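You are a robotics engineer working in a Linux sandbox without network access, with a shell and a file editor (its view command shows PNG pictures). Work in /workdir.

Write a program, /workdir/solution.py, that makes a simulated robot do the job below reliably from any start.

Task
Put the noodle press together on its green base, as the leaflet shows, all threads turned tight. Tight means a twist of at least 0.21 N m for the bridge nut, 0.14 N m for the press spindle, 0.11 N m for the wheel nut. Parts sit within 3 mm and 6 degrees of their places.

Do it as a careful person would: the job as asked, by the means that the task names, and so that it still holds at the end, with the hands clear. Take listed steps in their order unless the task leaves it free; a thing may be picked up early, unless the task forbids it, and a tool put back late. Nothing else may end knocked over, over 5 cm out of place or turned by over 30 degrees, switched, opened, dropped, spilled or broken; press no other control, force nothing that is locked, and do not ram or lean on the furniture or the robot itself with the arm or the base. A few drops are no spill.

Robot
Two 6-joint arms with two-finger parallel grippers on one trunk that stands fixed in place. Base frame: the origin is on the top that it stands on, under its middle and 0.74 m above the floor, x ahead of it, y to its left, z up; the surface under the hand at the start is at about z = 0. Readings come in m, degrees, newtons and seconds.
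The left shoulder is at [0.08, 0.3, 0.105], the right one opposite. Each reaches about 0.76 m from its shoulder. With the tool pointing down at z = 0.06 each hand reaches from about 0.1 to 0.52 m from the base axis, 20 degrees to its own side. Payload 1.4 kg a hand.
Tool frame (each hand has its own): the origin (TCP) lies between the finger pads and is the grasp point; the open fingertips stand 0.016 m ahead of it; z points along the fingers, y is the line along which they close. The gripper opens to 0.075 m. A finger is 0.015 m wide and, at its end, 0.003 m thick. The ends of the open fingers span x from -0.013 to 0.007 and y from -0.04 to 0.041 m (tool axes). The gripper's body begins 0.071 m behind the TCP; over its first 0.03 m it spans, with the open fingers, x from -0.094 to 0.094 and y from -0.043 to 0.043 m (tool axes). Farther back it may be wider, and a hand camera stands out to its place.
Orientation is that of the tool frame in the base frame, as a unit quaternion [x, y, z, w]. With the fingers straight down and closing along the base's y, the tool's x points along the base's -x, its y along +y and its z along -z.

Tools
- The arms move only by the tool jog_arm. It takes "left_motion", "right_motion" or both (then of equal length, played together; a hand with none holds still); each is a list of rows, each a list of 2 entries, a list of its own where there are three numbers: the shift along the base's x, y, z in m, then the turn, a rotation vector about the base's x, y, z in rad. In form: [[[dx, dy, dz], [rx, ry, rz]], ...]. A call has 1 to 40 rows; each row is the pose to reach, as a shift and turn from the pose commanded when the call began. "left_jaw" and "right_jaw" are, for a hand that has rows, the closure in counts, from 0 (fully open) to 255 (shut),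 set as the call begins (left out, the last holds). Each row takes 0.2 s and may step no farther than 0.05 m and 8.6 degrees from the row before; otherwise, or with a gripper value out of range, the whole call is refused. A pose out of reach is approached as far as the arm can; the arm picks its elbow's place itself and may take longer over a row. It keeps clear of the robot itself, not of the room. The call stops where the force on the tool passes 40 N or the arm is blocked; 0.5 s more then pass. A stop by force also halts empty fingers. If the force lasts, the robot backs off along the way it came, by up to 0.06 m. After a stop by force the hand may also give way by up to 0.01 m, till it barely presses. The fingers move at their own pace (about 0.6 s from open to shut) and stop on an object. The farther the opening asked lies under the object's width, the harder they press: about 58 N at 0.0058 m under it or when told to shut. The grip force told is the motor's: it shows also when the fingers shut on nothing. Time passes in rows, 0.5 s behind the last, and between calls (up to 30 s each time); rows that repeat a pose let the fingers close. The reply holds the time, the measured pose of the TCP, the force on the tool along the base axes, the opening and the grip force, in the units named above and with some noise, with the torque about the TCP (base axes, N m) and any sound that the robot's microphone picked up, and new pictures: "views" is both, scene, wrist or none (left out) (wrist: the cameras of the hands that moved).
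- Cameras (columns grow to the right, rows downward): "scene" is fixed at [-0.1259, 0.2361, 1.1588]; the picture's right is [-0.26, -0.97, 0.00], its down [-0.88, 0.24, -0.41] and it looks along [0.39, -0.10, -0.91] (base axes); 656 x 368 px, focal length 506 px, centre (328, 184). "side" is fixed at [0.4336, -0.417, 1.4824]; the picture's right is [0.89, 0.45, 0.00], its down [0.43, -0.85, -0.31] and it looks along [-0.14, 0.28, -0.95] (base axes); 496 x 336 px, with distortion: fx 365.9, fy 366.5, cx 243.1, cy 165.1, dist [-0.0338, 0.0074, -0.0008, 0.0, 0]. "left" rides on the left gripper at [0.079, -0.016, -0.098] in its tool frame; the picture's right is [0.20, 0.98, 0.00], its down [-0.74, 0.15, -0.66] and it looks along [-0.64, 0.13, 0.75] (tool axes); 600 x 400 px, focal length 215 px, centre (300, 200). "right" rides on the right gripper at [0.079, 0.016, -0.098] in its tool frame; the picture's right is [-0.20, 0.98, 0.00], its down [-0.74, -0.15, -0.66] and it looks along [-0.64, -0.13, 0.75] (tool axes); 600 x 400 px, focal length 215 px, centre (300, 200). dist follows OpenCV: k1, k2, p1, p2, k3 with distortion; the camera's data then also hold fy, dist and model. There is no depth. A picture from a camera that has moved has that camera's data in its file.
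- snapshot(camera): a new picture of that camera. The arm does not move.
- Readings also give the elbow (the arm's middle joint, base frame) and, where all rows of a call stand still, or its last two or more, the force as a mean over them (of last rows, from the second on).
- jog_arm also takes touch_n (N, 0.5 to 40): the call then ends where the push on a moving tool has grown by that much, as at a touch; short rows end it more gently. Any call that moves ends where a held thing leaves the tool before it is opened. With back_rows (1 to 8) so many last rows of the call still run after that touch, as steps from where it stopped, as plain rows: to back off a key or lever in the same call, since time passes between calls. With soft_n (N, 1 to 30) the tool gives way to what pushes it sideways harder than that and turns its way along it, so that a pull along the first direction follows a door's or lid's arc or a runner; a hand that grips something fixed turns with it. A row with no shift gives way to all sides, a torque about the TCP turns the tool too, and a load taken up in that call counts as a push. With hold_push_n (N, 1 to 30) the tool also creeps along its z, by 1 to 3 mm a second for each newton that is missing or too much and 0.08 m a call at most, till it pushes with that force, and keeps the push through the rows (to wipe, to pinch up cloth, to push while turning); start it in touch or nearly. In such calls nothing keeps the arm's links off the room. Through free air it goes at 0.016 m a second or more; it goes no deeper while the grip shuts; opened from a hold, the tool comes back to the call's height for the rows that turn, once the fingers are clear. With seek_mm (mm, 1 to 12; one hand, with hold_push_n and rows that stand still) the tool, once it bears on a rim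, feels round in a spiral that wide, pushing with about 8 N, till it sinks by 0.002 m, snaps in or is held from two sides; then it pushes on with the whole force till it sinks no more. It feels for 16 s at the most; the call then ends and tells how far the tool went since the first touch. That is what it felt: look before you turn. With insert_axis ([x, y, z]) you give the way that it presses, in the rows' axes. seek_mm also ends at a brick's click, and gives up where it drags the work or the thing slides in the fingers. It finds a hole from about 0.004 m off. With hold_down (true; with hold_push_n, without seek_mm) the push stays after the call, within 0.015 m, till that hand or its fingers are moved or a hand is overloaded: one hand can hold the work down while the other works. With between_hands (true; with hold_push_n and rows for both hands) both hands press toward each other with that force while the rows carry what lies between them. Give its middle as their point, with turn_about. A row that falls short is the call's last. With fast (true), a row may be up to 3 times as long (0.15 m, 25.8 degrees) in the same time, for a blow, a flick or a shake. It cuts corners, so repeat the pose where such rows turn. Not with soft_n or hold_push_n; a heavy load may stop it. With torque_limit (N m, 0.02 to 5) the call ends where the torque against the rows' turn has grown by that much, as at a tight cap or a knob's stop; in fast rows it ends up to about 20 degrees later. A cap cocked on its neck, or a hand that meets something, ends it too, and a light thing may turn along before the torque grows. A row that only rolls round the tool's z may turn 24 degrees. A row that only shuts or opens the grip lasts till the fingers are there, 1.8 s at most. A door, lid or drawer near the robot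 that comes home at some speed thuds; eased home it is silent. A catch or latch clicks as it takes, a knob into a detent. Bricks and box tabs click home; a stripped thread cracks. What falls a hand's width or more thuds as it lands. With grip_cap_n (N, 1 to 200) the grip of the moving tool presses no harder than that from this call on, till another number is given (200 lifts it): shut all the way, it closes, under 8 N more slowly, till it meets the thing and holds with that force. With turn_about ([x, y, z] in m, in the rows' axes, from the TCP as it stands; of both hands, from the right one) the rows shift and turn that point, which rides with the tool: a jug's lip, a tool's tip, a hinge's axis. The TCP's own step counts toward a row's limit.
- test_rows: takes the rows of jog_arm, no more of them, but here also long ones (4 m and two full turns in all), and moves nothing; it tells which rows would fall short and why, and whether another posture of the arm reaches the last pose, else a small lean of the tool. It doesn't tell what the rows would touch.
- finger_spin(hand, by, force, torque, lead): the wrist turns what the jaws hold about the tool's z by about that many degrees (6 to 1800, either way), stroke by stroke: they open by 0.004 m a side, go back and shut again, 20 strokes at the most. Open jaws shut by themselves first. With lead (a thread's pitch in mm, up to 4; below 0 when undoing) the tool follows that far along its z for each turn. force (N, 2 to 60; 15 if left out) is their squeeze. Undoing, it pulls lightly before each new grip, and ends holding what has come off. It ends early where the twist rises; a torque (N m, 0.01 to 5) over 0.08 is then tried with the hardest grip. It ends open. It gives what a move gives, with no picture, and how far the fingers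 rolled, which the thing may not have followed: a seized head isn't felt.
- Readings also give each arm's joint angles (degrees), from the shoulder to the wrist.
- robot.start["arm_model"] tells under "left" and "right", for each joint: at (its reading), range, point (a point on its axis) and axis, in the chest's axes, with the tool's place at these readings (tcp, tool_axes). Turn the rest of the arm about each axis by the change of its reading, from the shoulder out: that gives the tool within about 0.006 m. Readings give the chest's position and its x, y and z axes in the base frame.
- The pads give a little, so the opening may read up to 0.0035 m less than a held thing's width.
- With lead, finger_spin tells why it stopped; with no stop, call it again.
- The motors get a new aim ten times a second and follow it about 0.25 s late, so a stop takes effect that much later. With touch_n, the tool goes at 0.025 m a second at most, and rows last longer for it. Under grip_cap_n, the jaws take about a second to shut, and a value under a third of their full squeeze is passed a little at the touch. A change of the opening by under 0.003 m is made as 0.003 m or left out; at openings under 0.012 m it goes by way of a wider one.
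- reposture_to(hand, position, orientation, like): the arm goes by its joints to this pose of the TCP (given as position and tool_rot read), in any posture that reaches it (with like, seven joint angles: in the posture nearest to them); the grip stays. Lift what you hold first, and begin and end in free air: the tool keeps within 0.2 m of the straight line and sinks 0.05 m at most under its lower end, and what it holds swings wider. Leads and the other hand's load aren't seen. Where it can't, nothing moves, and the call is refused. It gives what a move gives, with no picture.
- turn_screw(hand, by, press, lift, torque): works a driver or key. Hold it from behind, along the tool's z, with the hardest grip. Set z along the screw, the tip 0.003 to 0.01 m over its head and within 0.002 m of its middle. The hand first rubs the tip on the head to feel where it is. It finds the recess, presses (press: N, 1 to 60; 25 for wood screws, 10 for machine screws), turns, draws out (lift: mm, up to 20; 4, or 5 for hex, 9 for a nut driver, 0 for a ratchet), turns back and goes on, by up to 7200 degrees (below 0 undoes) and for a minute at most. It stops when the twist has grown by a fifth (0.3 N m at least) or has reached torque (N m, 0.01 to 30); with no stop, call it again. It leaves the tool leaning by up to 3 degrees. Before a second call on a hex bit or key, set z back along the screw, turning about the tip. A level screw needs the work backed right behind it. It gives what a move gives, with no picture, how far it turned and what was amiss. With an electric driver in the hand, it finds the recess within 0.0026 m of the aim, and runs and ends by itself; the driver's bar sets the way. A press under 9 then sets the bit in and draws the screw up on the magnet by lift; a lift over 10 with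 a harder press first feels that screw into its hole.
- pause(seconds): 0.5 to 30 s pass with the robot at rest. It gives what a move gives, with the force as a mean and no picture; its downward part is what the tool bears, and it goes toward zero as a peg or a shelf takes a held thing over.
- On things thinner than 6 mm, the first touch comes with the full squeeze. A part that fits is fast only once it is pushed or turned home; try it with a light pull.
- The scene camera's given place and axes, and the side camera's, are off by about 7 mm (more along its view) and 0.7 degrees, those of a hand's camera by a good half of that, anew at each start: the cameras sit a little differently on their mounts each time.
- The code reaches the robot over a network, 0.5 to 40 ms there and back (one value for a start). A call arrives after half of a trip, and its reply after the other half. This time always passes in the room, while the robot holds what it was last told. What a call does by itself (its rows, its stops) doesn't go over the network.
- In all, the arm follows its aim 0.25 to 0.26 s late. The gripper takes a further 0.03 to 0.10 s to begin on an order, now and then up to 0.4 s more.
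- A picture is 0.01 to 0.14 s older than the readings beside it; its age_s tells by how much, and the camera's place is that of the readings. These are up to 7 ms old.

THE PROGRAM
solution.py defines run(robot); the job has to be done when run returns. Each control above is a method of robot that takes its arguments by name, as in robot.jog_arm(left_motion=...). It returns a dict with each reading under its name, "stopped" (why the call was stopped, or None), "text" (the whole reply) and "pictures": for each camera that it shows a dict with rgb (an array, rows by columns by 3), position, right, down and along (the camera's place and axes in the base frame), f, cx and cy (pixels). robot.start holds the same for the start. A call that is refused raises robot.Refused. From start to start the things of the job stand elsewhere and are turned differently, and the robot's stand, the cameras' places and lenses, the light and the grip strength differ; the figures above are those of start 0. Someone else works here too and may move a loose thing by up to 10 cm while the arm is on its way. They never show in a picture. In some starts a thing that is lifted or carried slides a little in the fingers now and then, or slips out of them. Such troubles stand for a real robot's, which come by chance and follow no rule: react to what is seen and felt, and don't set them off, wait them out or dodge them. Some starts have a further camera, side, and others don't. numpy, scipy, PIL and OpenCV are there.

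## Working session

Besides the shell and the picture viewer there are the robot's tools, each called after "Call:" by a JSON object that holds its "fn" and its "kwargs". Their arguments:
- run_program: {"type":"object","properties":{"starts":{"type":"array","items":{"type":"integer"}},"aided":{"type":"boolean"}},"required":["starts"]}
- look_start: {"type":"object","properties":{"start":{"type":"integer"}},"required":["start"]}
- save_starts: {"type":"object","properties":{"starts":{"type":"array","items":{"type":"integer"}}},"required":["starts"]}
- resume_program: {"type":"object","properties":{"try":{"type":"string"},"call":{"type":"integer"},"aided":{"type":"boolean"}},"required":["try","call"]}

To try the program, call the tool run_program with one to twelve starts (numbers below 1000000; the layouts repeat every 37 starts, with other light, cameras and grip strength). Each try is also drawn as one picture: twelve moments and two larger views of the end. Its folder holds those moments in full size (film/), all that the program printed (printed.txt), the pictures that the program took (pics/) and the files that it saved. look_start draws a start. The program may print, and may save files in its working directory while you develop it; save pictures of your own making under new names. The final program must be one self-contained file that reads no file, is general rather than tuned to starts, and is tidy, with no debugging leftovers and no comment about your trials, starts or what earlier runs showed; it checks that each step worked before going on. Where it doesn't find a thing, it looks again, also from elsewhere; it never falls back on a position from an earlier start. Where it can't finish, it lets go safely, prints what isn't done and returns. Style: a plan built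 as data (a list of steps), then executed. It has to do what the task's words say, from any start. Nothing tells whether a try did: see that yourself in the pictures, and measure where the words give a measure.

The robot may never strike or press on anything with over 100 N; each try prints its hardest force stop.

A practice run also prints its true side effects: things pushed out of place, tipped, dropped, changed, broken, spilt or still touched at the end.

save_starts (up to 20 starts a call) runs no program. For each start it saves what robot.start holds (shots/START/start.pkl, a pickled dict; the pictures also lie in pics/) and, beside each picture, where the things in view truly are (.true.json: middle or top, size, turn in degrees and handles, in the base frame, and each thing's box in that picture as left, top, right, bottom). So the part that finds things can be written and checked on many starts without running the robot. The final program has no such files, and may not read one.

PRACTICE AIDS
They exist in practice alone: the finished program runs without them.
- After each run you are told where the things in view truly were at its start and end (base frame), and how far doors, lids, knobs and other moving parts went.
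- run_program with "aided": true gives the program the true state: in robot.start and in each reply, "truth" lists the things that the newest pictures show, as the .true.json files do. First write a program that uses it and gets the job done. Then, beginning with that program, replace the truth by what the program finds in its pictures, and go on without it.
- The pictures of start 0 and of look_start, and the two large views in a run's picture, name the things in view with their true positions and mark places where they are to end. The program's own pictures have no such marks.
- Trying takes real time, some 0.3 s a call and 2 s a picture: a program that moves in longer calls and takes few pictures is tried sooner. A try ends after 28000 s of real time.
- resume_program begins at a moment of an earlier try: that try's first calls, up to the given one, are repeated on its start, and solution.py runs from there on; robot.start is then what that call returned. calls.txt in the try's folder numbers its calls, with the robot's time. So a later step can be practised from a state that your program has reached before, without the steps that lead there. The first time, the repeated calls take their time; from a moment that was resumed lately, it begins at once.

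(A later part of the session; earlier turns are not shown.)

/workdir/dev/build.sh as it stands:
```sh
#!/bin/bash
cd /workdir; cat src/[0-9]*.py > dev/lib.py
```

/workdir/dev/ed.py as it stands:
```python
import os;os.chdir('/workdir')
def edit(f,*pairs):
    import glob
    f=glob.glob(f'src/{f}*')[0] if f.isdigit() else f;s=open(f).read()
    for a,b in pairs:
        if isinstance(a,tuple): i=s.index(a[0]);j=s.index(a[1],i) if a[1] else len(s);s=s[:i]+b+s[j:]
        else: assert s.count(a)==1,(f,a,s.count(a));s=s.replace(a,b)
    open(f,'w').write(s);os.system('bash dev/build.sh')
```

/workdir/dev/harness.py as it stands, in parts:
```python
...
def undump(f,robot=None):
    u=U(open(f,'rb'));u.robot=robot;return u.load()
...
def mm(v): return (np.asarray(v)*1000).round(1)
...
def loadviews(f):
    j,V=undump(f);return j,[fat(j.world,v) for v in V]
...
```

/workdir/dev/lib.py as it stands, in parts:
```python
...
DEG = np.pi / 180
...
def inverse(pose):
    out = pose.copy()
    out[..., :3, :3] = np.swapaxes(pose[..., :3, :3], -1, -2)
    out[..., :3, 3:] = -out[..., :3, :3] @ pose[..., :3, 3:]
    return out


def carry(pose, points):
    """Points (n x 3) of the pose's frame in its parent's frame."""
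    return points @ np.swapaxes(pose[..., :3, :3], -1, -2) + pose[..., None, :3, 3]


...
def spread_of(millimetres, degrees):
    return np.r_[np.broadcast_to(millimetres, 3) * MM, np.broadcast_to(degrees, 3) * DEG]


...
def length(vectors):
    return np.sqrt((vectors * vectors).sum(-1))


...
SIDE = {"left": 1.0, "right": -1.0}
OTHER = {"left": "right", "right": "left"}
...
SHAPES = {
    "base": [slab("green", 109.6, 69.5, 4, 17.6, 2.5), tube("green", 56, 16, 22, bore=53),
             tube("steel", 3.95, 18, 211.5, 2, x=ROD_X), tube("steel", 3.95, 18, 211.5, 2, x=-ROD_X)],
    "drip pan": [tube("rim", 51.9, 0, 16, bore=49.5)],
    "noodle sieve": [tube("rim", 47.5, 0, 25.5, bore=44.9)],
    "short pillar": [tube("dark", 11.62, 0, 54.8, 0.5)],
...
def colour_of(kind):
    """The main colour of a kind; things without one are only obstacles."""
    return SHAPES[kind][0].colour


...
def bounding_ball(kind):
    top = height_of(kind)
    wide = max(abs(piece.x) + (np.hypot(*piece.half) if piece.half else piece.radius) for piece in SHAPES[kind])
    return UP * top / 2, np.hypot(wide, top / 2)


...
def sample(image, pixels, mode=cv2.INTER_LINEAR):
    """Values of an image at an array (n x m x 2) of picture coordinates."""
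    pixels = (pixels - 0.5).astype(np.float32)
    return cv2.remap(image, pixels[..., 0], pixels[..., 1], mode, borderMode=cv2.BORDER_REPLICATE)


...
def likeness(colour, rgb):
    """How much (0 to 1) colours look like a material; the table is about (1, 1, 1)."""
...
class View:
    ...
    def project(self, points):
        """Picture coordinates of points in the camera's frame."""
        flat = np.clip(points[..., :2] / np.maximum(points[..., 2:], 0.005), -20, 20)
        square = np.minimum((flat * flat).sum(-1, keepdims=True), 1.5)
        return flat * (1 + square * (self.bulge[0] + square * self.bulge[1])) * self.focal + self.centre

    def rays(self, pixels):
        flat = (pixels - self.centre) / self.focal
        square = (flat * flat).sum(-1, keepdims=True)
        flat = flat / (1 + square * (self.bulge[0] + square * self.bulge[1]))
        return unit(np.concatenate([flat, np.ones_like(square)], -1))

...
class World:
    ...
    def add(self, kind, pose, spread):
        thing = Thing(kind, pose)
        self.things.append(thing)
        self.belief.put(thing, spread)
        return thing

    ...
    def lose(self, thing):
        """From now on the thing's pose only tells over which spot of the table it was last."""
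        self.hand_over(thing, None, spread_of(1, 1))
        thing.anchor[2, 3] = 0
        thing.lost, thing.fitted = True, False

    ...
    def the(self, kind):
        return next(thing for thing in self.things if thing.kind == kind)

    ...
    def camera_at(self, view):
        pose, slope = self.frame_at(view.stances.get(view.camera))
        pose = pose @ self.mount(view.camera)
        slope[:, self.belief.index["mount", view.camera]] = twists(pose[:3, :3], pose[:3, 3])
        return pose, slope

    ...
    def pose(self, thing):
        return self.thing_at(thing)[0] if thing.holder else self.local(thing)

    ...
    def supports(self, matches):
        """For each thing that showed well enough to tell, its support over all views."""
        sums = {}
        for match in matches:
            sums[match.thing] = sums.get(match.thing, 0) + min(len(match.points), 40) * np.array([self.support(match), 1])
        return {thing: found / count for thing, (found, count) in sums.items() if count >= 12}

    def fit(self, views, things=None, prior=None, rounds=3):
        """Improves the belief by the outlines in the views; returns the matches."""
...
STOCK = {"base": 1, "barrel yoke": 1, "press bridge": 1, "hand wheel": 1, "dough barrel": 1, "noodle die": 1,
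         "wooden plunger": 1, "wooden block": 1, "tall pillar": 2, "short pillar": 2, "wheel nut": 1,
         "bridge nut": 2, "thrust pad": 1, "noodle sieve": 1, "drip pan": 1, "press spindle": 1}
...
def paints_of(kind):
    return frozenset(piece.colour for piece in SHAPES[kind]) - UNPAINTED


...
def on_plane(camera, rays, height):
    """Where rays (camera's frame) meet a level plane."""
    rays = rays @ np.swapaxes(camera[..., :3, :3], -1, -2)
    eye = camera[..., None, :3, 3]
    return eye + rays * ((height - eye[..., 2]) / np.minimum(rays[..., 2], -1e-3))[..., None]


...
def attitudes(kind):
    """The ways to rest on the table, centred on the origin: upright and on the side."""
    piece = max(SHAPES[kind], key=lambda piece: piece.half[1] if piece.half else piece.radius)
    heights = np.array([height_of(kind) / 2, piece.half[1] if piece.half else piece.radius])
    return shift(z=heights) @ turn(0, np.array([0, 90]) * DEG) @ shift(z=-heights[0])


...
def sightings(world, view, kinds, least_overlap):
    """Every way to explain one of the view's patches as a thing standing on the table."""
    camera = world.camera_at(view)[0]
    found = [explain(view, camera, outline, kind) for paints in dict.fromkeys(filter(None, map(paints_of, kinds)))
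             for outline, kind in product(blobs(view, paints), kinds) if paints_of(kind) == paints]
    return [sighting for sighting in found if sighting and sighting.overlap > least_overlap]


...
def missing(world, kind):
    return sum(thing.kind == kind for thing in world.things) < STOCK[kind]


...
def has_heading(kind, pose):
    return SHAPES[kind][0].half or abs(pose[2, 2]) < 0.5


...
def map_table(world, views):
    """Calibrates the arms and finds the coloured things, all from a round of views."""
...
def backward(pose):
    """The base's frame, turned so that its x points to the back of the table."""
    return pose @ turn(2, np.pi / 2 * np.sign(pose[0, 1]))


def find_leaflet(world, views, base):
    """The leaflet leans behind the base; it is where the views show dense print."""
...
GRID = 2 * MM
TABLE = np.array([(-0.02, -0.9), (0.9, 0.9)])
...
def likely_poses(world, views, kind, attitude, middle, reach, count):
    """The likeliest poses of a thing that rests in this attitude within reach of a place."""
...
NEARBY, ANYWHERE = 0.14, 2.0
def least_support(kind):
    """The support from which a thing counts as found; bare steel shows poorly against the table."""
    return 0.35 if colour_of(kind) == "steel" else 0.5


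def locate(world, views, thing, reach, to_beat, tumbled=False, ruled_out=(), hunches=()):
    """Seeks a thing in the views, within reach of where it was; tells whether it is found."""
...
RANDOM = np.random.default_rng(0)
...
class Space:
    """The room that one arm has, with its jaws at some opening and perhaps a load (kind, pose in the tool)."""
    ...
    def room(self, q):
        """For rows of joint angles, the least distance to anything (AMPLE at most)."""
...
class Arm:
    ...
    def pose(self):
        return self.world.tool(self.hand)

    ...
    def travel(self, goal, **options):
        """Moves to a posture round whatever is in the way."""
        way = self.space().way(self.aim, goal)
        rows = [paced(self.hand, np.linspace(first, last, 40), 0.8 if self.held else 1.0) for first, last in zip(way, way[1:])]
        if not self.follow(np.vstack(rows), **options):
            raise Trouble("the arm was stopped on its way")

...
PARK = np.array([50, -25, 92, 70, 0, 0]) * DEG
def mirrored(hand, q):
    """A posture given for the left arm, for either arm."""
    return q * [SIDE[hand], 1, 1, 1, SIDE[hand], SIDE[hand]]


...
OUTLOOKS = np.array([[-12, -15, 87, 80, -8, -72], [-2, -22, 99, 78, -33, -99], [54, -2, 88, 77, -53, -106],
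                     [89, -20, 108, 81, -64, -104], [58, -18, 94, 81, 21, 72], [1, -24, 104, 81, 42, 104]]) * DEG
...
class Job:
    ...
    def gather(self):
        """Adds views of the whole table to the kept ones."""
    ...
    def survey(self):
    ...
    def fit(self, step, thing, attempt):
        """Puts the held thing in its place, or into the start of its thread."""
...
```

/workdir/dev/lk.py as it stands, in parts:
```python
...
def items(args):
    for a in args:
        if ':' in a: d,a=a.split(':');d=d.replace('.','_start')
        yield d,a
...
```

View /workdir/v/a.png

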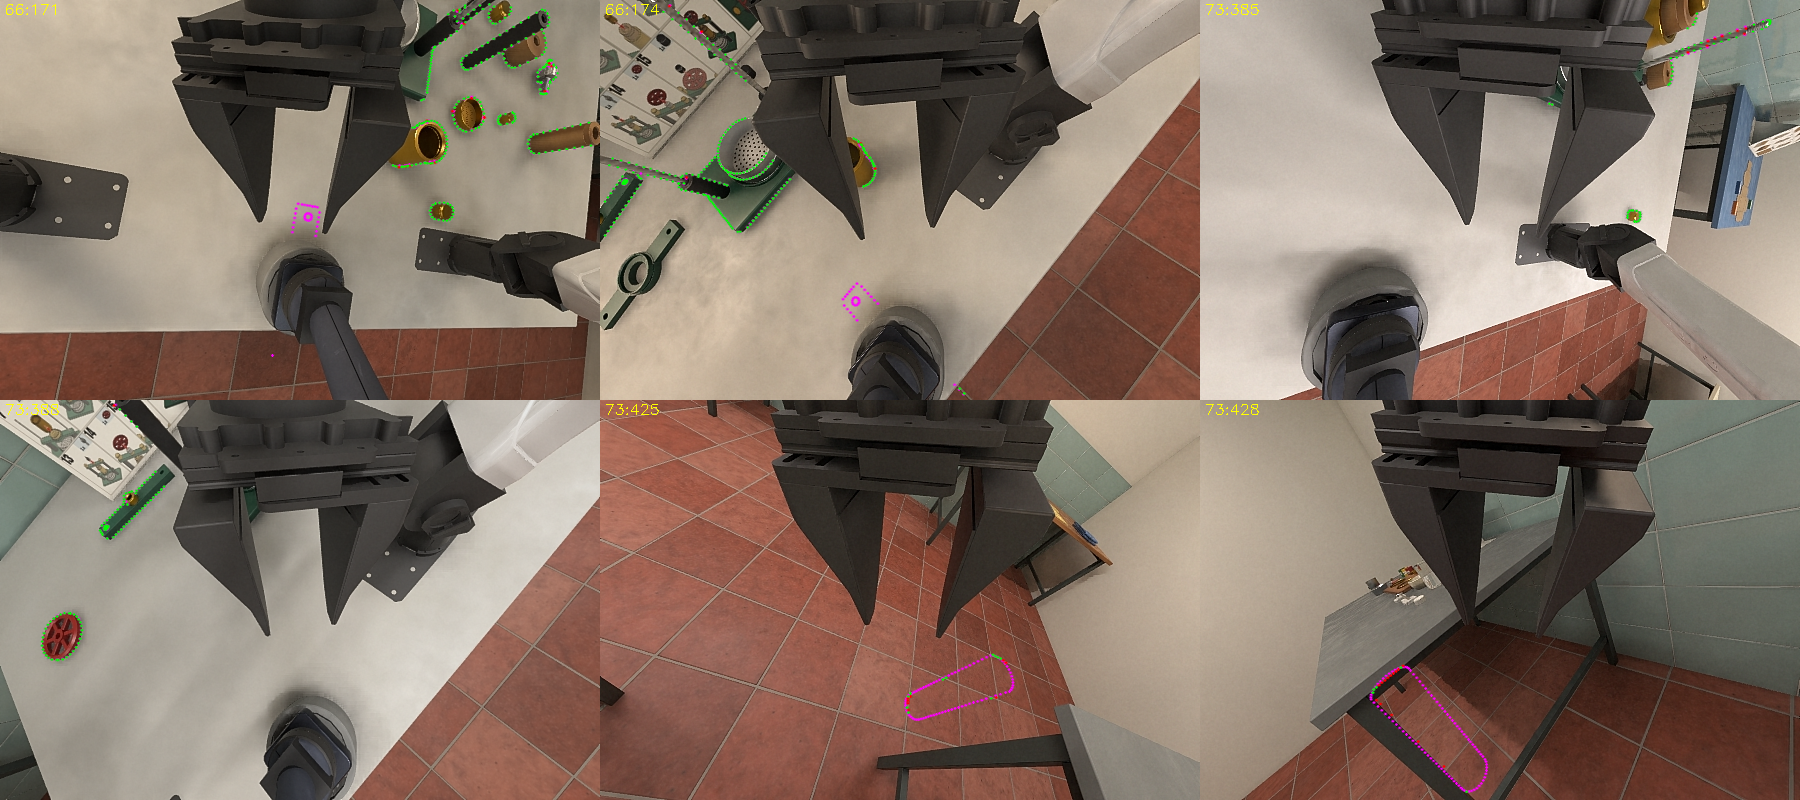

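```bash
cd /workdir/dev; export OMP_NUM_THREADS=1; cat > t33.py <<'E'
from harness import *
for d,kind in (('034_start66','barrel yoke'),('034_start73','tall pillar')):
    j,V=loadviews(f'/workdir/runs/{d}/survey.pkl');w=j.world
    map_table(w,V)
    print(d,[(t.kind,w.pose(t)[:2,3].round(3).tolist()) for t in w.things[3:]])
    for i,v in enumerate(V):
        print(i,v.camera,[(s.kind[:7],s.pose[:2,3].round(2).tolist(),round(s.overlap,2)) for s in sightings(w,v,[kind,'press bridge'] if 'yoke' in kind else [kind],0.4) if 'yoke' in kind or length(s.pose[:2,3]-[.573,-.297])<.06])
    T=np.vstack([np.hstack([cv2.resize(v.raw,(480,320)) for v in (V+V)[i:i+4]]) for i in range(0,len(V),4)])
    cv2.imwrite(f'/workdir/v/{d[-2:]}.png',T[...,::-1])
E
python t33.py
```

```text
034_start66 [('base', [0.36, -0.049]), ('press bridge', [0.545, 0.245]), ('noodle die', [0.301, -0.264]), ('dough barrel', [0.204, -0.133]), ('short pillar', [0.127, -0.049]), ('thrust pad', [0.321, -0.36]), ('wooden plunger', [0.302, -0.468]), ('wooden block', [0.459, -0.368]), ('bridge nut', [0.506, -0.306]), ('bridge nut', [0.125, -0.229]), ('tall pillar', [0.466, -0.223]), ('short pillar', [0.479, -0.132]), ('tall pillar', [0.394, -0.252]), ('hand wheel', [0.501, 0.469]), ('wheel nut', [0.526, -0.143])]
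0 scene [('press b', [0.39, 0.28], 0.41)]
1 right [('barrel ', [0.68, -0.25], 0.49)]
2 left [('barrel ', [0.39, 0.23], 0.67), ('press b', [0.54, 0.29], 0.46), ('press b', [0.39, 0.24], 0.47)]
3 side []
4 right []
5 right []
6 right [('barrel ', [0.34, -0.05], 0.41)]
7 right []
8 right []
9 right []
10 left [('barrel ', [1.05, 0.02], 0.5), ('press b', [0.55, 0.22], 0.61), ('press b', [1.05, 0.02], 0.47)]
11 left [('barrel ', [0.4, 0.21], 0.59), ('press b', [0.39, 0.21], 0.47)]
12 left [('press b', [0.19, -0.18], 0.48), ('press b', [0.55, 0.24], 0.91)]
13 left [('press b', [0.21, -0.19], 0.49), ('press b', [0.55, 0.24], 0.9)]
14 left [('barrel ', [0.55, 0.23], 0.53), ('barrel ', [0.39, 0.25], 0.67), ('press b', [0.55, 0.24], 0.71), ('press b', [0.39, 0.25], 0.54)]
15 left []
16 scene [('barrel ', [0.35, -0.04], 0.4), ('press b', [0.55, 0.24], 0.88)]
17 side []
034_start73 [('press bridge', [0.549, -0.062]), ('base', [0.359, -0.251]), ('barrel yoke', [0.405, 0.027]), ('bridge nut', [0.469, -0.286]), ('hand wheel', [0.468, 0.232]), ('wooden block', [0.46, -0.57]), ('dough barrel', [0.368, -0.659]), ('wooden plunger', [0.405, -0.747]), ('thrust pad', [0.334, -0.442]), ('tall pillar', [0.475, -0.379]), ('bridge nut', [0.113, -0.578]), ('noodle die', [0.174, -0.393]), ('short pillar', [0.153, -0.252]), ('wheel nut', [0.428, -0.508]), ('short pillar', [0.392, -0.571])]
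0 scene []
1 right []
2 left []
3 side []
4 right []
5 right []
6 right []
7 right [('tall pi', [0.59, -0.3], 0.43)]
8 right []
9 right []
10 left []
11 left []
12 left []
13 left [('tall pi', [0.59, -0.32], 0.48)]
14 left []
15 left []
16 scene []
17 side []
```

View /workdir/v/73.png

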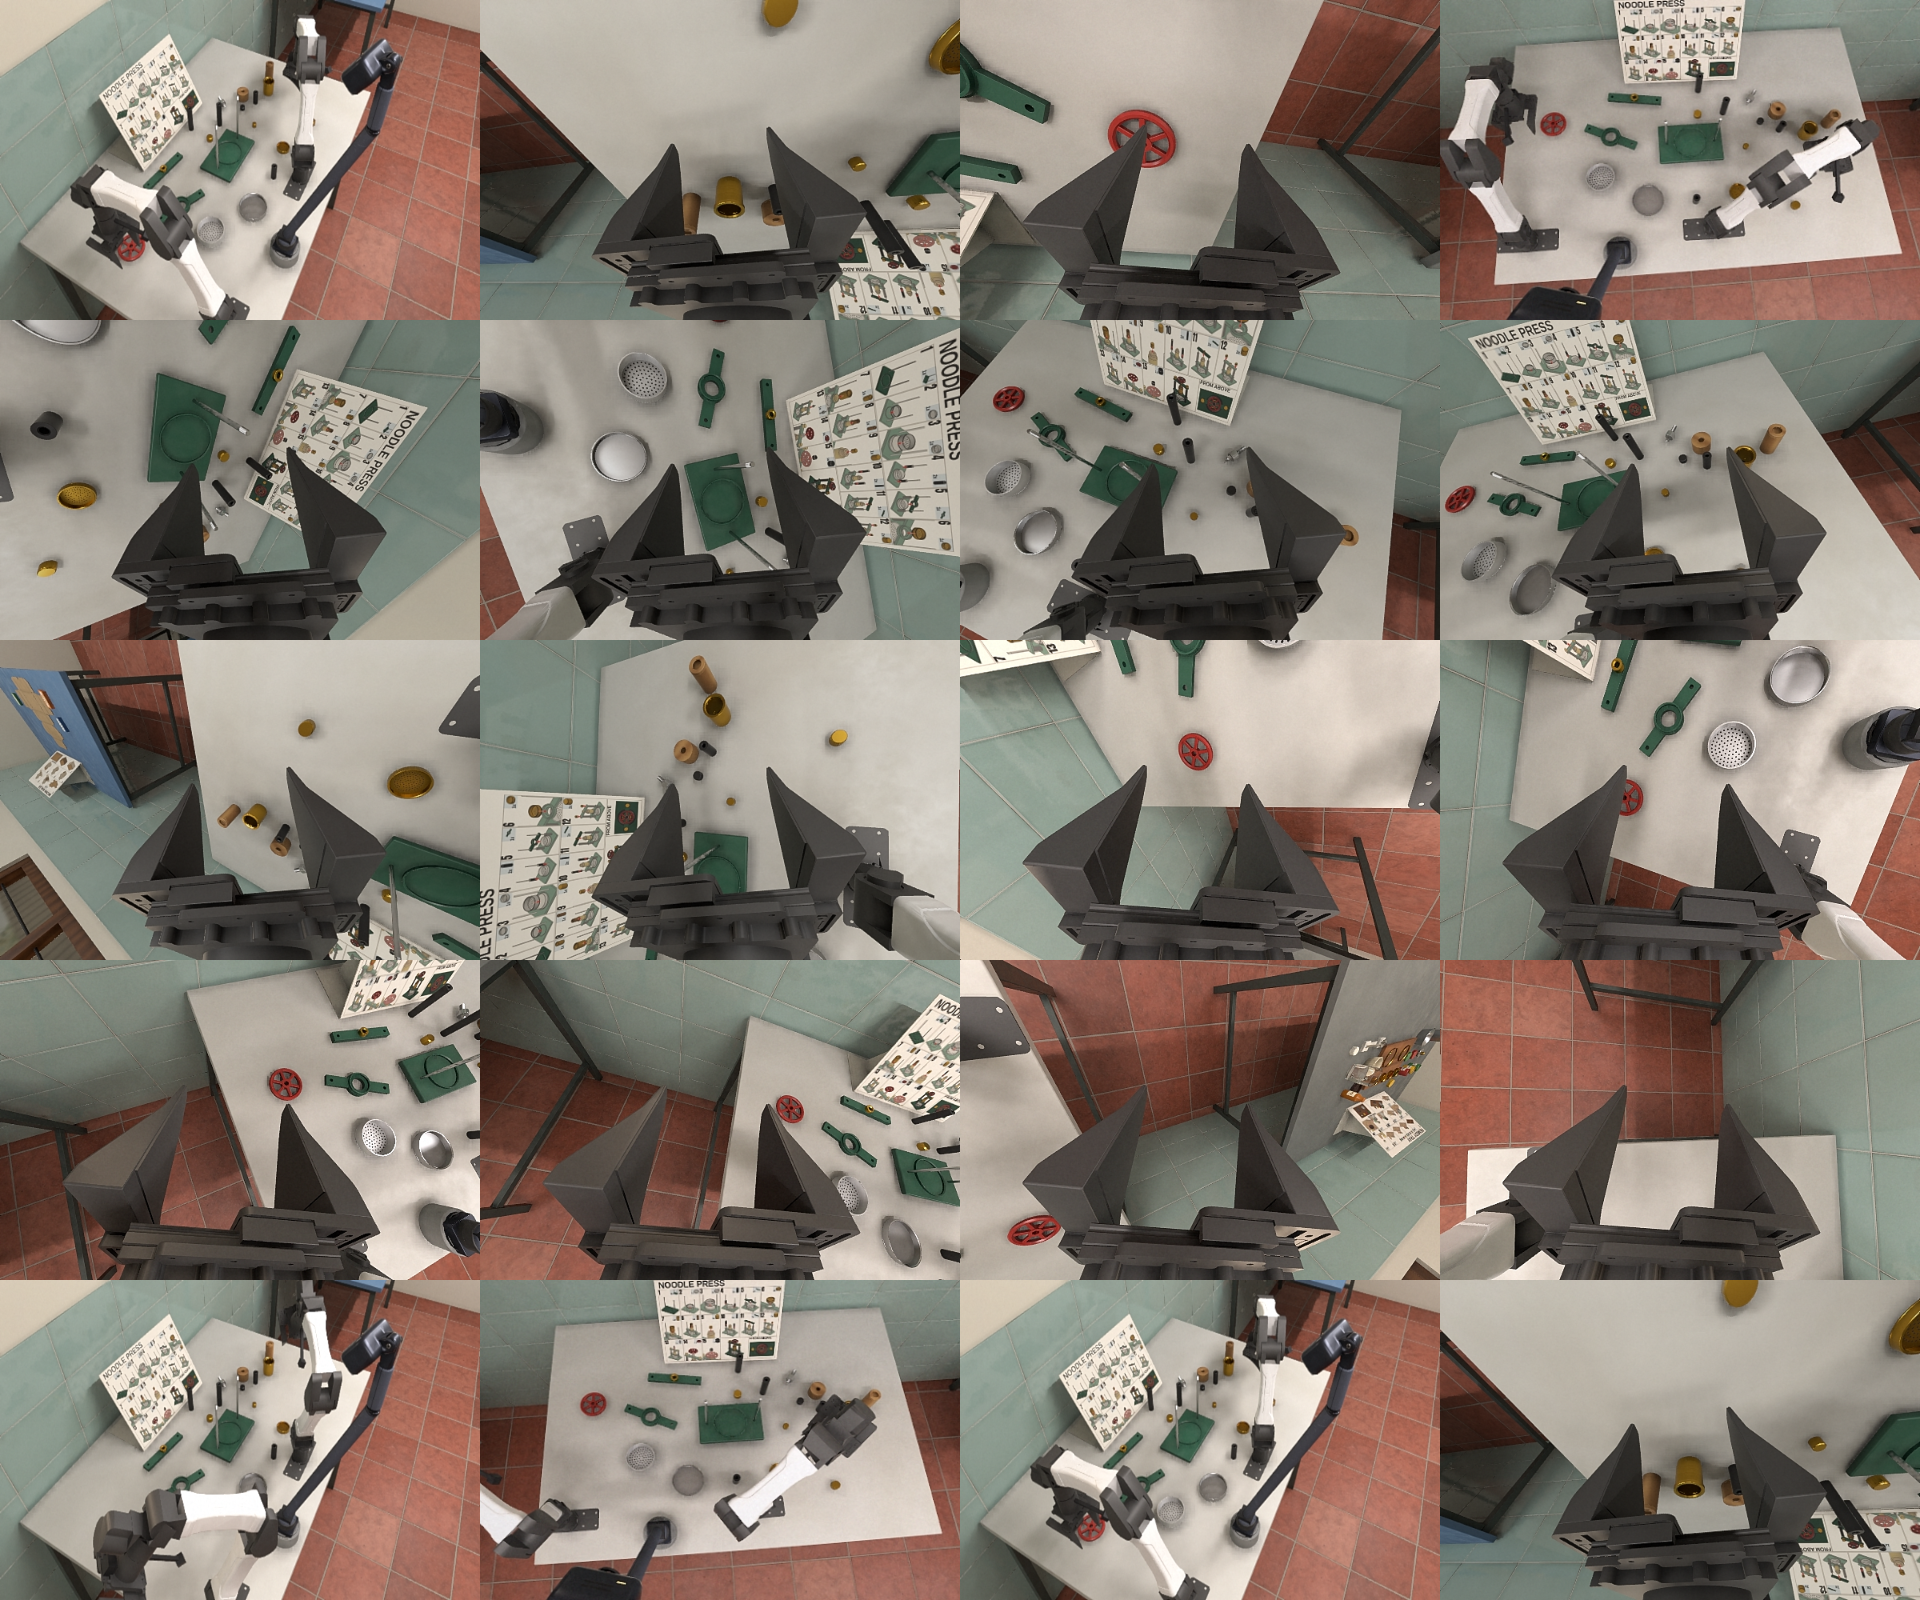

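```bash
cd /workdir/dev; export OMP_NUM_THREADS=1; cat > t34.py <<'E'
from harness import *
j,V=loadviews(f'/workdir/runs/034_start66/survey.pkl');w=j.world
map_table(w,V);T=[]
for i in (0,3,11,12,13,14,16,17):
    v=V[i];c=v.project(carry(inverse(w.camera_at(v)[0]),np.array([[.392,.232,.008]])))[0]
    g=likeness('green',cv2.GaussianBlur(v.rgb,(0,0),.7));a=cv2.getRectSubPix(v.raw,(120,120),tuple(c));b=cv2.getRectSubPix(np.uint8(np.dstack([g]*3)*255),(120,120),tuple(c))
    T.append(np.vstack([a,b]));p=v.project(carry(inverse(w.camera_at(v)[0]),np.array([[.392+.008,.232-.056,.01]])));print(i,sample(v.rgb,p[None]).round(2))
cv2.imwrite('/workdir/v/a.png',cv2.resize(np.hstack(T),None,fx=2,fy=2)[...,::-1])
# table extent
v=V[17];cam=w.camera_at(v)[0]
j,V=loadviews(f'/workdir/runs/034_start73/survey.pkl');w=j.world;v=V[17]
print(on_plane(w.camera_at(v)[0],v.rays(np.array([[75,47],[403,27],[463,247],[54,284]])*[496/480,336/320]),0).round(2))
E
python t34.py; ls /workdir/runs/*/survey.pkl | wc -l; ls /workdir/runs/*/survey.pkl | cut -d/ -f4 | sed 's/_start/./' | tr '\n' ' '; cat refind.py; sed -n '/^SHAPES/,/^}/p' ../src/20_shapes.py
```

```text
0 [[[0.36 0.46 0.43]]]
3 [[[0.33 0.51 0.42]]]
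11 [[[0.37 0.56 0.46]]]
12 [[[0.32 0.55 0.45]]]
13 [[[0.39 0.5  0.42]]]
14 [[[0.27 0.43 0.37]]]
16 [[[0.33 0.53 0.44]]]
17 [[[0.46 0.62 0.54]]]
[[ 0.83  0.41  0.  ]
 [ 0.84 -0.91  0.  ]
 [-0.05 -0.91  0.  ]
 [-0.07  0.4   0.  ]]
81
014.0 014.1 014.2 014.3 015.0 015.1 015.2 015.3 018.0 018.2 018.4 018.5 019.19 019.27 019.31 019.34 020.14 020.27 020.28 020.34 021.33 021.34 022.34 022.71 023.34 024.1 024.14 024.19 024.27 024.3 024.31 024.33 024.5 025.0 025.2 025.4 026.6 026.7 026.8 026.9 028.10 028.11 028.12 028.13 030.56 030.79 031.108 031.43 031.44 031.45 031.46 031.47 031.65 031.93 032.45 032.46 032.47 033.48 033.49 033.50 033.52 033.53 033.54 033.55 033.57 033.58 033.59 033.60 033.61 034.37 034.38 034.39 034.40 034.41 034.62 034.63 034.66 034.67 034.69 034.72 034.73 # refind.py run.start ... : replays the recorded searches with the present locate
import sys; sys.path.insert(0,'/workdir/dev')
from harness import *
import glob,json,re
def cases(d):
    L=readlog(d);N=[l.strip() for l in open(f'/workdir/runs/{d}/notes.txt') if 'stops so far' not in l]
    files=sorted({int(f.split('/')[-1].split('_')[0]) for f in glob.glob(f'/workdir/runs/{d}/pics/*.png')})[1:]
    P=[(n,name,k,r) for n,name,k,r in L if name=='snapshot' or k.get('views')];assert len(P)>=len(files),(len(P),len(files))
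    out=[]
    for i,l in enumerate(N):
        if l.endswith(' FIND'):
            a=int(l.split()[0]);b=a
            for m in N[i+1:]:
                if m.split()[0].isdigit(): b=int(m.split()[0])
                if 'FOUND' in m or 'TROUBLE' in m: break
            if 'nowhere' in m: b=next(p[0] for p in P if p[0]>b and p[1]=='snapshot')+1
            out.append((d,a,[(f,)+p for f,p in zip(files,P) if a<p[0]<=b],m[:70]))
    return out
def getview(w,d,f,name,k,r):
    if name!='snapshot': w.note(r)
    g=glob.glob(f'/workdir/runs/{d}/pics/{f:03d}_*.png')[0];p=json.load(open(g[:-3]+'json'));p['rgb']=cv2.imread(g)[...,::-1].copy()
    return w.view(g[:-4].split('_')[-1],p)
def one(c):
    d,a,P,old=c;j=undump(f'/workdir/runs/{d}/state{a:04d}.pkl');w=j.world;t=j.wanted;w.kept=[];kind=t.kind;j.robot=None
    if kind not in TUMBLING or not P: return
    T={(tuple(x['centre']),x['tilt']) for p in P for x in p[4].get('truth',[]) if x['name']==kind};txt='';t0=time.time();last=middle_of(kind,w.pose(t))
    def rep(tag,ok):
        m=middle_of(kind,w.pose(t));e=min(T,key=lambda x:length(m-x[0]),default=None)
        return ' | %s %s'%(tag,'-' if not ok else 's%.2f t%.0f '%(w.supports(w.fit(w.kept,[t])).get(t,0),np.degrees(np.arccos(w.pose(t)[2,2].clip(-1,1))))+('e%.0f/%.0f'%(length(m-e[0])*1000,e[1]) if e else str(m.round(2))))
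    big=any(p[2]=='snapshot' for p in P);k=max(i for i,p in enumerate(P) if p[2]=='snapshot')+1 if big else len(P)-2
    for i,(f,n,name,kw,r) in enumerate(P):
        if i==k: w.kept=[]
        v=getview(w,d,f,name,kw,r);w.kept.append(v)
        if i<min(2,k):
            if t.lost: j.study([v]);txt+=rep('v%d'%i,locate(w,w.kept,t,2*NEARBY,.6,True))
        elif i==k-1 and t.lost: print({x.kind:round(float(y),2) for x,y in j.study(w.kept[2:]).items() if y<.55});txt+=rep('all',locate(w,w.kept,t,ANYWHERE,.5,True))
        elif i>=k: j.study([v]);t.lost=True;txt+=rep('i',locate(w,w.kept,t,.06,.4,True,hunches=[w.pose(t)]))
    return '%s %d %s d%.0f %s%s %.0fs  [%s]'%(d[9:],a,kind,length((last-middle_of(kind,w.pose(t)))[:2])*1000,'BIG' if big else '',txt,time.time()-t0,'ok' if 'FOUND' in old else old[8:30]+str([x for x in T]))
if __name__=='__main__':
    from multiprocessing import Pool
    C=[c for a in sys.argv[1:] for c in cases(a.split(':')[0].replace('.','_start')) if ':' not in a or c[1]==int(a.split(':')[1])]
    with Pool(2) as p:
        for r in p.imap(one,C):
            if r: print(r,flush=True)
SHAPES = {
    "base": [slab("green", 109.6, 69.5, 4, 17.6, 2.5), tube("green", 56, 16, 22, bore=53),
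             tube("steel", 3.95, 18, 211.5, 2, x=ROD_X), tube("steel", 3.95, 18, 211.5, 2, x=-ROD_X)],
    "drip pan": [tube("rim", 51.9, 0, 16, bore=49.5)],
    "noodle sieve": [tube("rim", 47.5, 0, 25.5, bore=44.9)],
    "short pillar": [tube("dark", 11.62, 0, 54.8, 0.5)],
    "tall pillar": [tube("dark", 11.62, 0, 99.6, 0.5)],
    "barrel yoke": [slab("green", 96.95, 14.95, 0, 9.4, 0.2), tube("green", 34.7, 0, 10, 0.5, bore=21),
                    tube("green", 32.6, 8, 15.8, 1.4, bore=28), *holes(9.45)],
    "noodle die": [tube("brass", 27.4, 0, 13.7, 1.3)],
    "dough barrel": [tube("brass", 23.9, 0, 15, 1.2), tube("brass", 25.25, 12, 58, 0.2), tube("brass", 27.2, 54, 60, 0.3)],
    "wooden plunger": [tube("wood", 20.25, 0, 78.5, 1.4)],
    "thrust pad": [tube("brass", 9.6, 0, 17.6, 1.5)],
    "press bridge": [slab("green", 96.95, 14.95, 0, 13.4, 0.2), tube("brass", 13.1, 12.8, 23.5, 0.5), *holes(13.45)],
    "bridge nut": [tube("brass", 14, 0, 19.9, 1.9)],
    "press spindle": [tube("steel", 4.8, 0, 32), tube("steel", 12.9, 29.5, 49, 1.3), tube("steel", 6.8, 47, 57.5),
                      tube("steel", 2.9, 56, 71)],
    "hand wheel": [tube("red", 45.5, 0, 11.6, 4.3, bore=36)],
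    "wheel nut": [tube("dark", 11.8, 0, 15.8, 2.3)],
    "wooden block": [tube("wood", 27.7, 0, 36, 0.5)],
    "leaflet": [slab("", 152, 215, -5, 3, x=150), slab("", 60, 215, -160, 0, x=80)],
    "wall": [slab("", 50, 900, 0, 900, x=520)],
    "foot plate": [slab("", 37, 101, 0, 18)],
    "mast foot": [tube("", 57, 0, 90)],
}
```

View /workdir/v/a.png

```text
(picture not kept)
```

```bash
cd /workdir/dev; export OMP_NUM_THREADS=1; grep -n "TABLE" ../src/*.py; python - <<'E'
from ed import edit
edit('40',
('''TABLE = np.array([(-0.02, -0.9), (0.9, 0.9)])


''','''

def table_bounds(world):
    """The least and the greatest x and y of the table, in whose middle the base stands."""
    return world.pose(world.the("base"))[:2, 3] + [(-0.4, -0.64), (0.45, 0.64)]


'''),
('''    x, y = np.mgrid[-36:37, -36:37] * GRID
''','''    cells = int(bounding_ball(kind)[1] / GRID) + 10
    x, y = np.mgrid[-cells:cells + 1, -cells:cells + 1] * GRID
'''),
('''    low, high = np.maximum(middle - reach, TABLE[0]), np.minimum(middle + reach, TABLE[1])
''','''    bounds = table_bounds(world)
    low, high = (middle.clip(*bounds) + [[-reach], [reach]]).clip(*bounds)
'''),
('''middle=last.clip(*TABLE), reach''','''middle=last, reach'''),
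('''    guesses = [max(group, key=lambda s: s.overlap).pose for group in groups]
''','''    guesses = [max(group, key=lambda s: s.overlap).pose for group in groups if has_room(world, kind, group[0].pose, thing)][:6]
'''),
('''        guesses = guesses[:6] + [pose for attitude in attitudes(kind) for pose in search(attitude, count=2 if hunches else 4)]
''','''        guesses += [pose for attitude in attitudes(kind) for pose in search(attitude, count=2 if hunches else 4)]
    else:
        guesses += search(attitudes(kind)[0], count=2 if reach < ANYWHERE else 6)
'''),
('''def has_room(world, kind, pose, but=None):
    return all(''','''def has_room(world, kind, pose, but=None):
    """Whether a thing with this pose would be on the table and clear of the others."""
    if not missing(world, "base") and length(pose[:2, 3].clip(*table_bounds(world)) - pose[:2, 3]) > 0.03:
        return False
    return all('''))
E
cd /workdir/dev; cat > t35.py <<'E'
# recall of the level-map search alone
from harness import *
import glob
def one(f):
    try: j,V=loadviews(f)
    except Exception as e: return f+' unreadable'
    w=j.world;map_table(w,V);find_leaflet(w,V,w.the('base'));w.add("wall", backward(w.pose(w.the("base"))), spread_of(1, 1));o=[]
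    for kind in STOCK:
        while missing(w,kind):
            w.lose(w.add(kind,np.eye(4),spread_of(1,1)));ok=locate(w,V,w.things[-1],ANYWHERE,least_support(kind))
            if paints_of(kind) or not ok: o.append(('LATE',kind,ok and w.pose(w.things[-1])[:2,3].round(3).tolist()))
    if len(sys.argv)>2:
      for t in [t for t in w.present if t.kind in STOCK and t.kind!='base' and paints_of(t.kind)]:
        t.lost=True;P=w.pose(t);G=likely_poses(w,V,t.kind,attitudes(t.kind)[0],np.zeros(2),2,6);t.lost=False
        D=[length((g-P)[:2,3]) for g in G];i=int(np.argmin(D))
        if i or D[i]>0.005: o.append((t.kind,i,round(D[i]*1000)))
    S=w.supports(w.fit(V));o+=[('low',t.kind,round(float(s),2)) for t,s in S.items() if s<least_support(t.kind)+.08]
    return f.split('/')[3].replace('_start','.')+' '+str(o)
if __name__=='__main__':
    from multiprocessing import Pool
    F=list({f.split('start')[1]:f for f in sorted(glob.glob(f'/workdir/runs/{sys.argv[1]}/survey.pkl'))}.values())
    with Pool(2) as p:
        for r in p.imap(one,F): print(r,flush=True)
E
time timeout 570 python t35.py '034_start[67]*' all
```

```text
../src/40_find.py:188:TABLE = np.array([(-0.02, -0.9), (0.9, 0.9)])
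../src/40_find.py:259:    low, high = np.maximum(middle - reach, TABLE[0]), np.minimum(middle + reach, TABLE[1])
../src/40_find.py:335:    search = partial(likely_poses, world, views, kind, middle=last.clip(*TABLE), reach=reach + 0.06)
034.62 [('LATE', 'tall pillar', [0.481, -0.151]), ('press bridge', 4, 3)]
034.63 []
034.66 [('LATE', 'barrel yoke', [0.393, 0.233]), ('press bridge', 8, 3), ('barrel yoke', 20, 0)]
034.67 [('press bridge', 4, 2)]
034.69 [('press bridge', 12, 120)]
034.72 []
034.73 [('LATE', 'tall pillar', [0.569, -0.298]), ('press bridge', 8, 6), ('tall pillar', 0, 11)]
real	4m45.795s
user	7m45.877s
sys	0m19.843s
```

```bash
cd /workdir/dev; export OMP_NUM_THREADS=1; python - <<'E'
from ed import edit
edit('40',
('''not (painted and piece is SHAPES["base"][0]):''','''not (painted and piece is SHAPES["base"][0] and piece.colour != colour_of(kind)):'''),
('''    squat = has_heading(kind, attitude) and 1.2''','''    squat = attitude[2, 2] < 0.5 and 1.2'''))
edit('70',
('''    def gather(self):
        """Adds views of the whole table to the kept ones."""
''','''    def gather(self, swing=0.0):
        """Adds views of the whole table to the kept ones, from outlooks that are swung aside by an angle."""
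'''),
('''                self.arms[hand].travel(mirrored(hand, q))
                if q is not PARK:
''','''                self.arms[hand].travel(mirrored(hand, q if q is PARK else q + np.r_[swing, np.zeros(5)]))
                if q is not PARK:
'''),
('''                self.gather()
                self.study''','''                self.gather(RANDOM.uniform(-20, 15) * DEG)
                self.study'''))
E
cd /workdir/dev; cat > t36.py <<'E'
from harness import *
import glob
for d in ('034_start63','034_start69','034_start67'):
    f=sorted(glob.glob(f'/workdir/runs/{d}/state*.pkl'))[-1];j=undump(f)
    for h in SIDE:
        s=Space(j.world,h,0.075,other_q=mirrored(OTHER[h],PARK));print(d,h,[mm(s.room(mirrored(h,OUTLOOKS+np.r_[a*DEG,np.zeros(5)]))).min() for a in (-20,-10,0,8,15)])
def one(f):
    j,V=loadviews(f);w=j.world;out=[]
    og=lib.agreeing_groups
    def ag(*a): r=og(*a);out[:]=[(g[0].kind,len(g)) for g in r];return r
    lib.agreeing_groups=ag;w.fit=lambda *a,**k:None;map_table(w,V);lib.agreeing_groups=og
    return [n for k,n in out if k=='base']
from multiprocessing import Pool
F=list({f.split('start')[1]:f for f in sorted(glob.glob('/workdir/runs/0[23]*/survey.pkl'))}.values())
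with Pool(2) as p: print(p.map(one,F))
E
timeout 500 python t36.py; awk '/STEP 16 /{f=1} f' ../runs/034_start38/notes.txt | cut -c1-170 | head -5
```

```text
034_start63 left [np.float64(40.0), np.float64(40.0), np.float64(40.0), np.float64(31.6), np.float64(26.7)]
034_start63 right [np.float64(40.0), np.float64(40.0), np.float64(40.0), np.float64(40.0), np.float64(40.0)]
034_start69 left [np.float64(40.0), np.float64(40.0), np.float64(40.0), np.float64(40.0), np.float64(40.0)]
034_start69 right [np.float64(35.6), np.float64(40.0), np.float64(40.0), np.float64(25.5), np.float64(20.9)]
034_start67 left [np.float64(40.0), np.float64(40.0), np.float64(40.0), np.float64(40.0), np.float64(40.0)]
034_start67 right [np.float64(40.0), np.float64(40.0), np.float64(35.2), np.float64(40.0), np.float64(40.0)]
[[9, 1], [6], [8], [9], [6], [9], [8], [8], [5, 1], [5], [8, 1], [10], [5], [9], [8, 1], [4], [5, 1], [8], [9], [8, 1], [7], [8], [7], [9], [9], [9], [7], [10], [9], [8], [8], [7], [9], [7], [8], [8, 1], [6], [4], [8], [7], [9], [9], [6, 1], [6, 1], [9], [7], [5], [6], [9], [7], [5, 1], [9], [6], [8], [7], [8]]
STEP 16 wheel nut
TROUBLE wheel nut: neither hand can take it
TROUBLE wheel nut: neither hand can take it
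TROUBLE wheel nut: neither hand can take it
TROUBLE wheel nut: neither hand can take it
```

```bash
cd /workdir/dev; export OMP_NUM_THREADS=1; cat > t37.py <<'E'
from harness import *
import glob
d='034_start38'
for f in sorted(glob.glob(f'/workdir/runs/{d}/state*.pkl'))[::6]+sorted(glob.glob(f'/workdir/runs/{d}/state*.pkl'))[-1:]:
    j=undump(f);w=j.world;t=w.the('wheel nut');print(f[-8:-4],t.lost,w.pose(t)[:3,3].round(3),w.pose(t)[:3,2].round(2))
print([(t.kind,w.pose(t)[:3,3].round(3).tolist()) for t in w.things if not t.fitted])
j,V=loadviews(f'/workdir/runs/{d}/survey.pkl')
cv2.imwrite('/workdir/v/a.png',np.hstack([cv2.resize(V[i].raw,(600,400)) for i in (-1,5,6)])[...,::-1])
E
python t37.py; grep -n "OTHERS" ../runs/034_start38/notes.txt | cut -c1-200
```

```text
0037 False [ 0.598 -0.073 -0.   ] [ 0. -0.  1.]
0143 False [ 0.598 -0.073 -0.   ] [ 0. -0.  1.]
0249 False [ 0.598 -0.073 -0.   ] [ 0. -0.  1.]
0347 False [ 0.598 -0.073 -0.   ] [ 0. -0.  1.]
0433 False [ 0.598 -0.073 -0.   ] [ 0. -0.  1.]
0586 False [ 0.598 -0.073 -0.   ] [ 0. -0.  1.]
0783 False [ 0.598 -0.073 -0.   ] [ 0. -0.  1.]
0854 False [ 0.598 -0.073 -0.   ] [ 0. -0.  1.]
[('foot plate', [0.06, 0.3, 0.0]), ('foot plate', [0.06, -0.3, 0.0]), ('mast foot', [0.0, 0.0, 0.0]), ('base', [0.361, -0.15, -0.001]), ('wooden block', [0.459, -0.47, -0.0]), ('wheel nut', [0.598, -0.073, -0.0]), ('leaflet', [0.581, -0.241, 0.004]), ('wall', [0.36, -0.151, -0.0])]
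```

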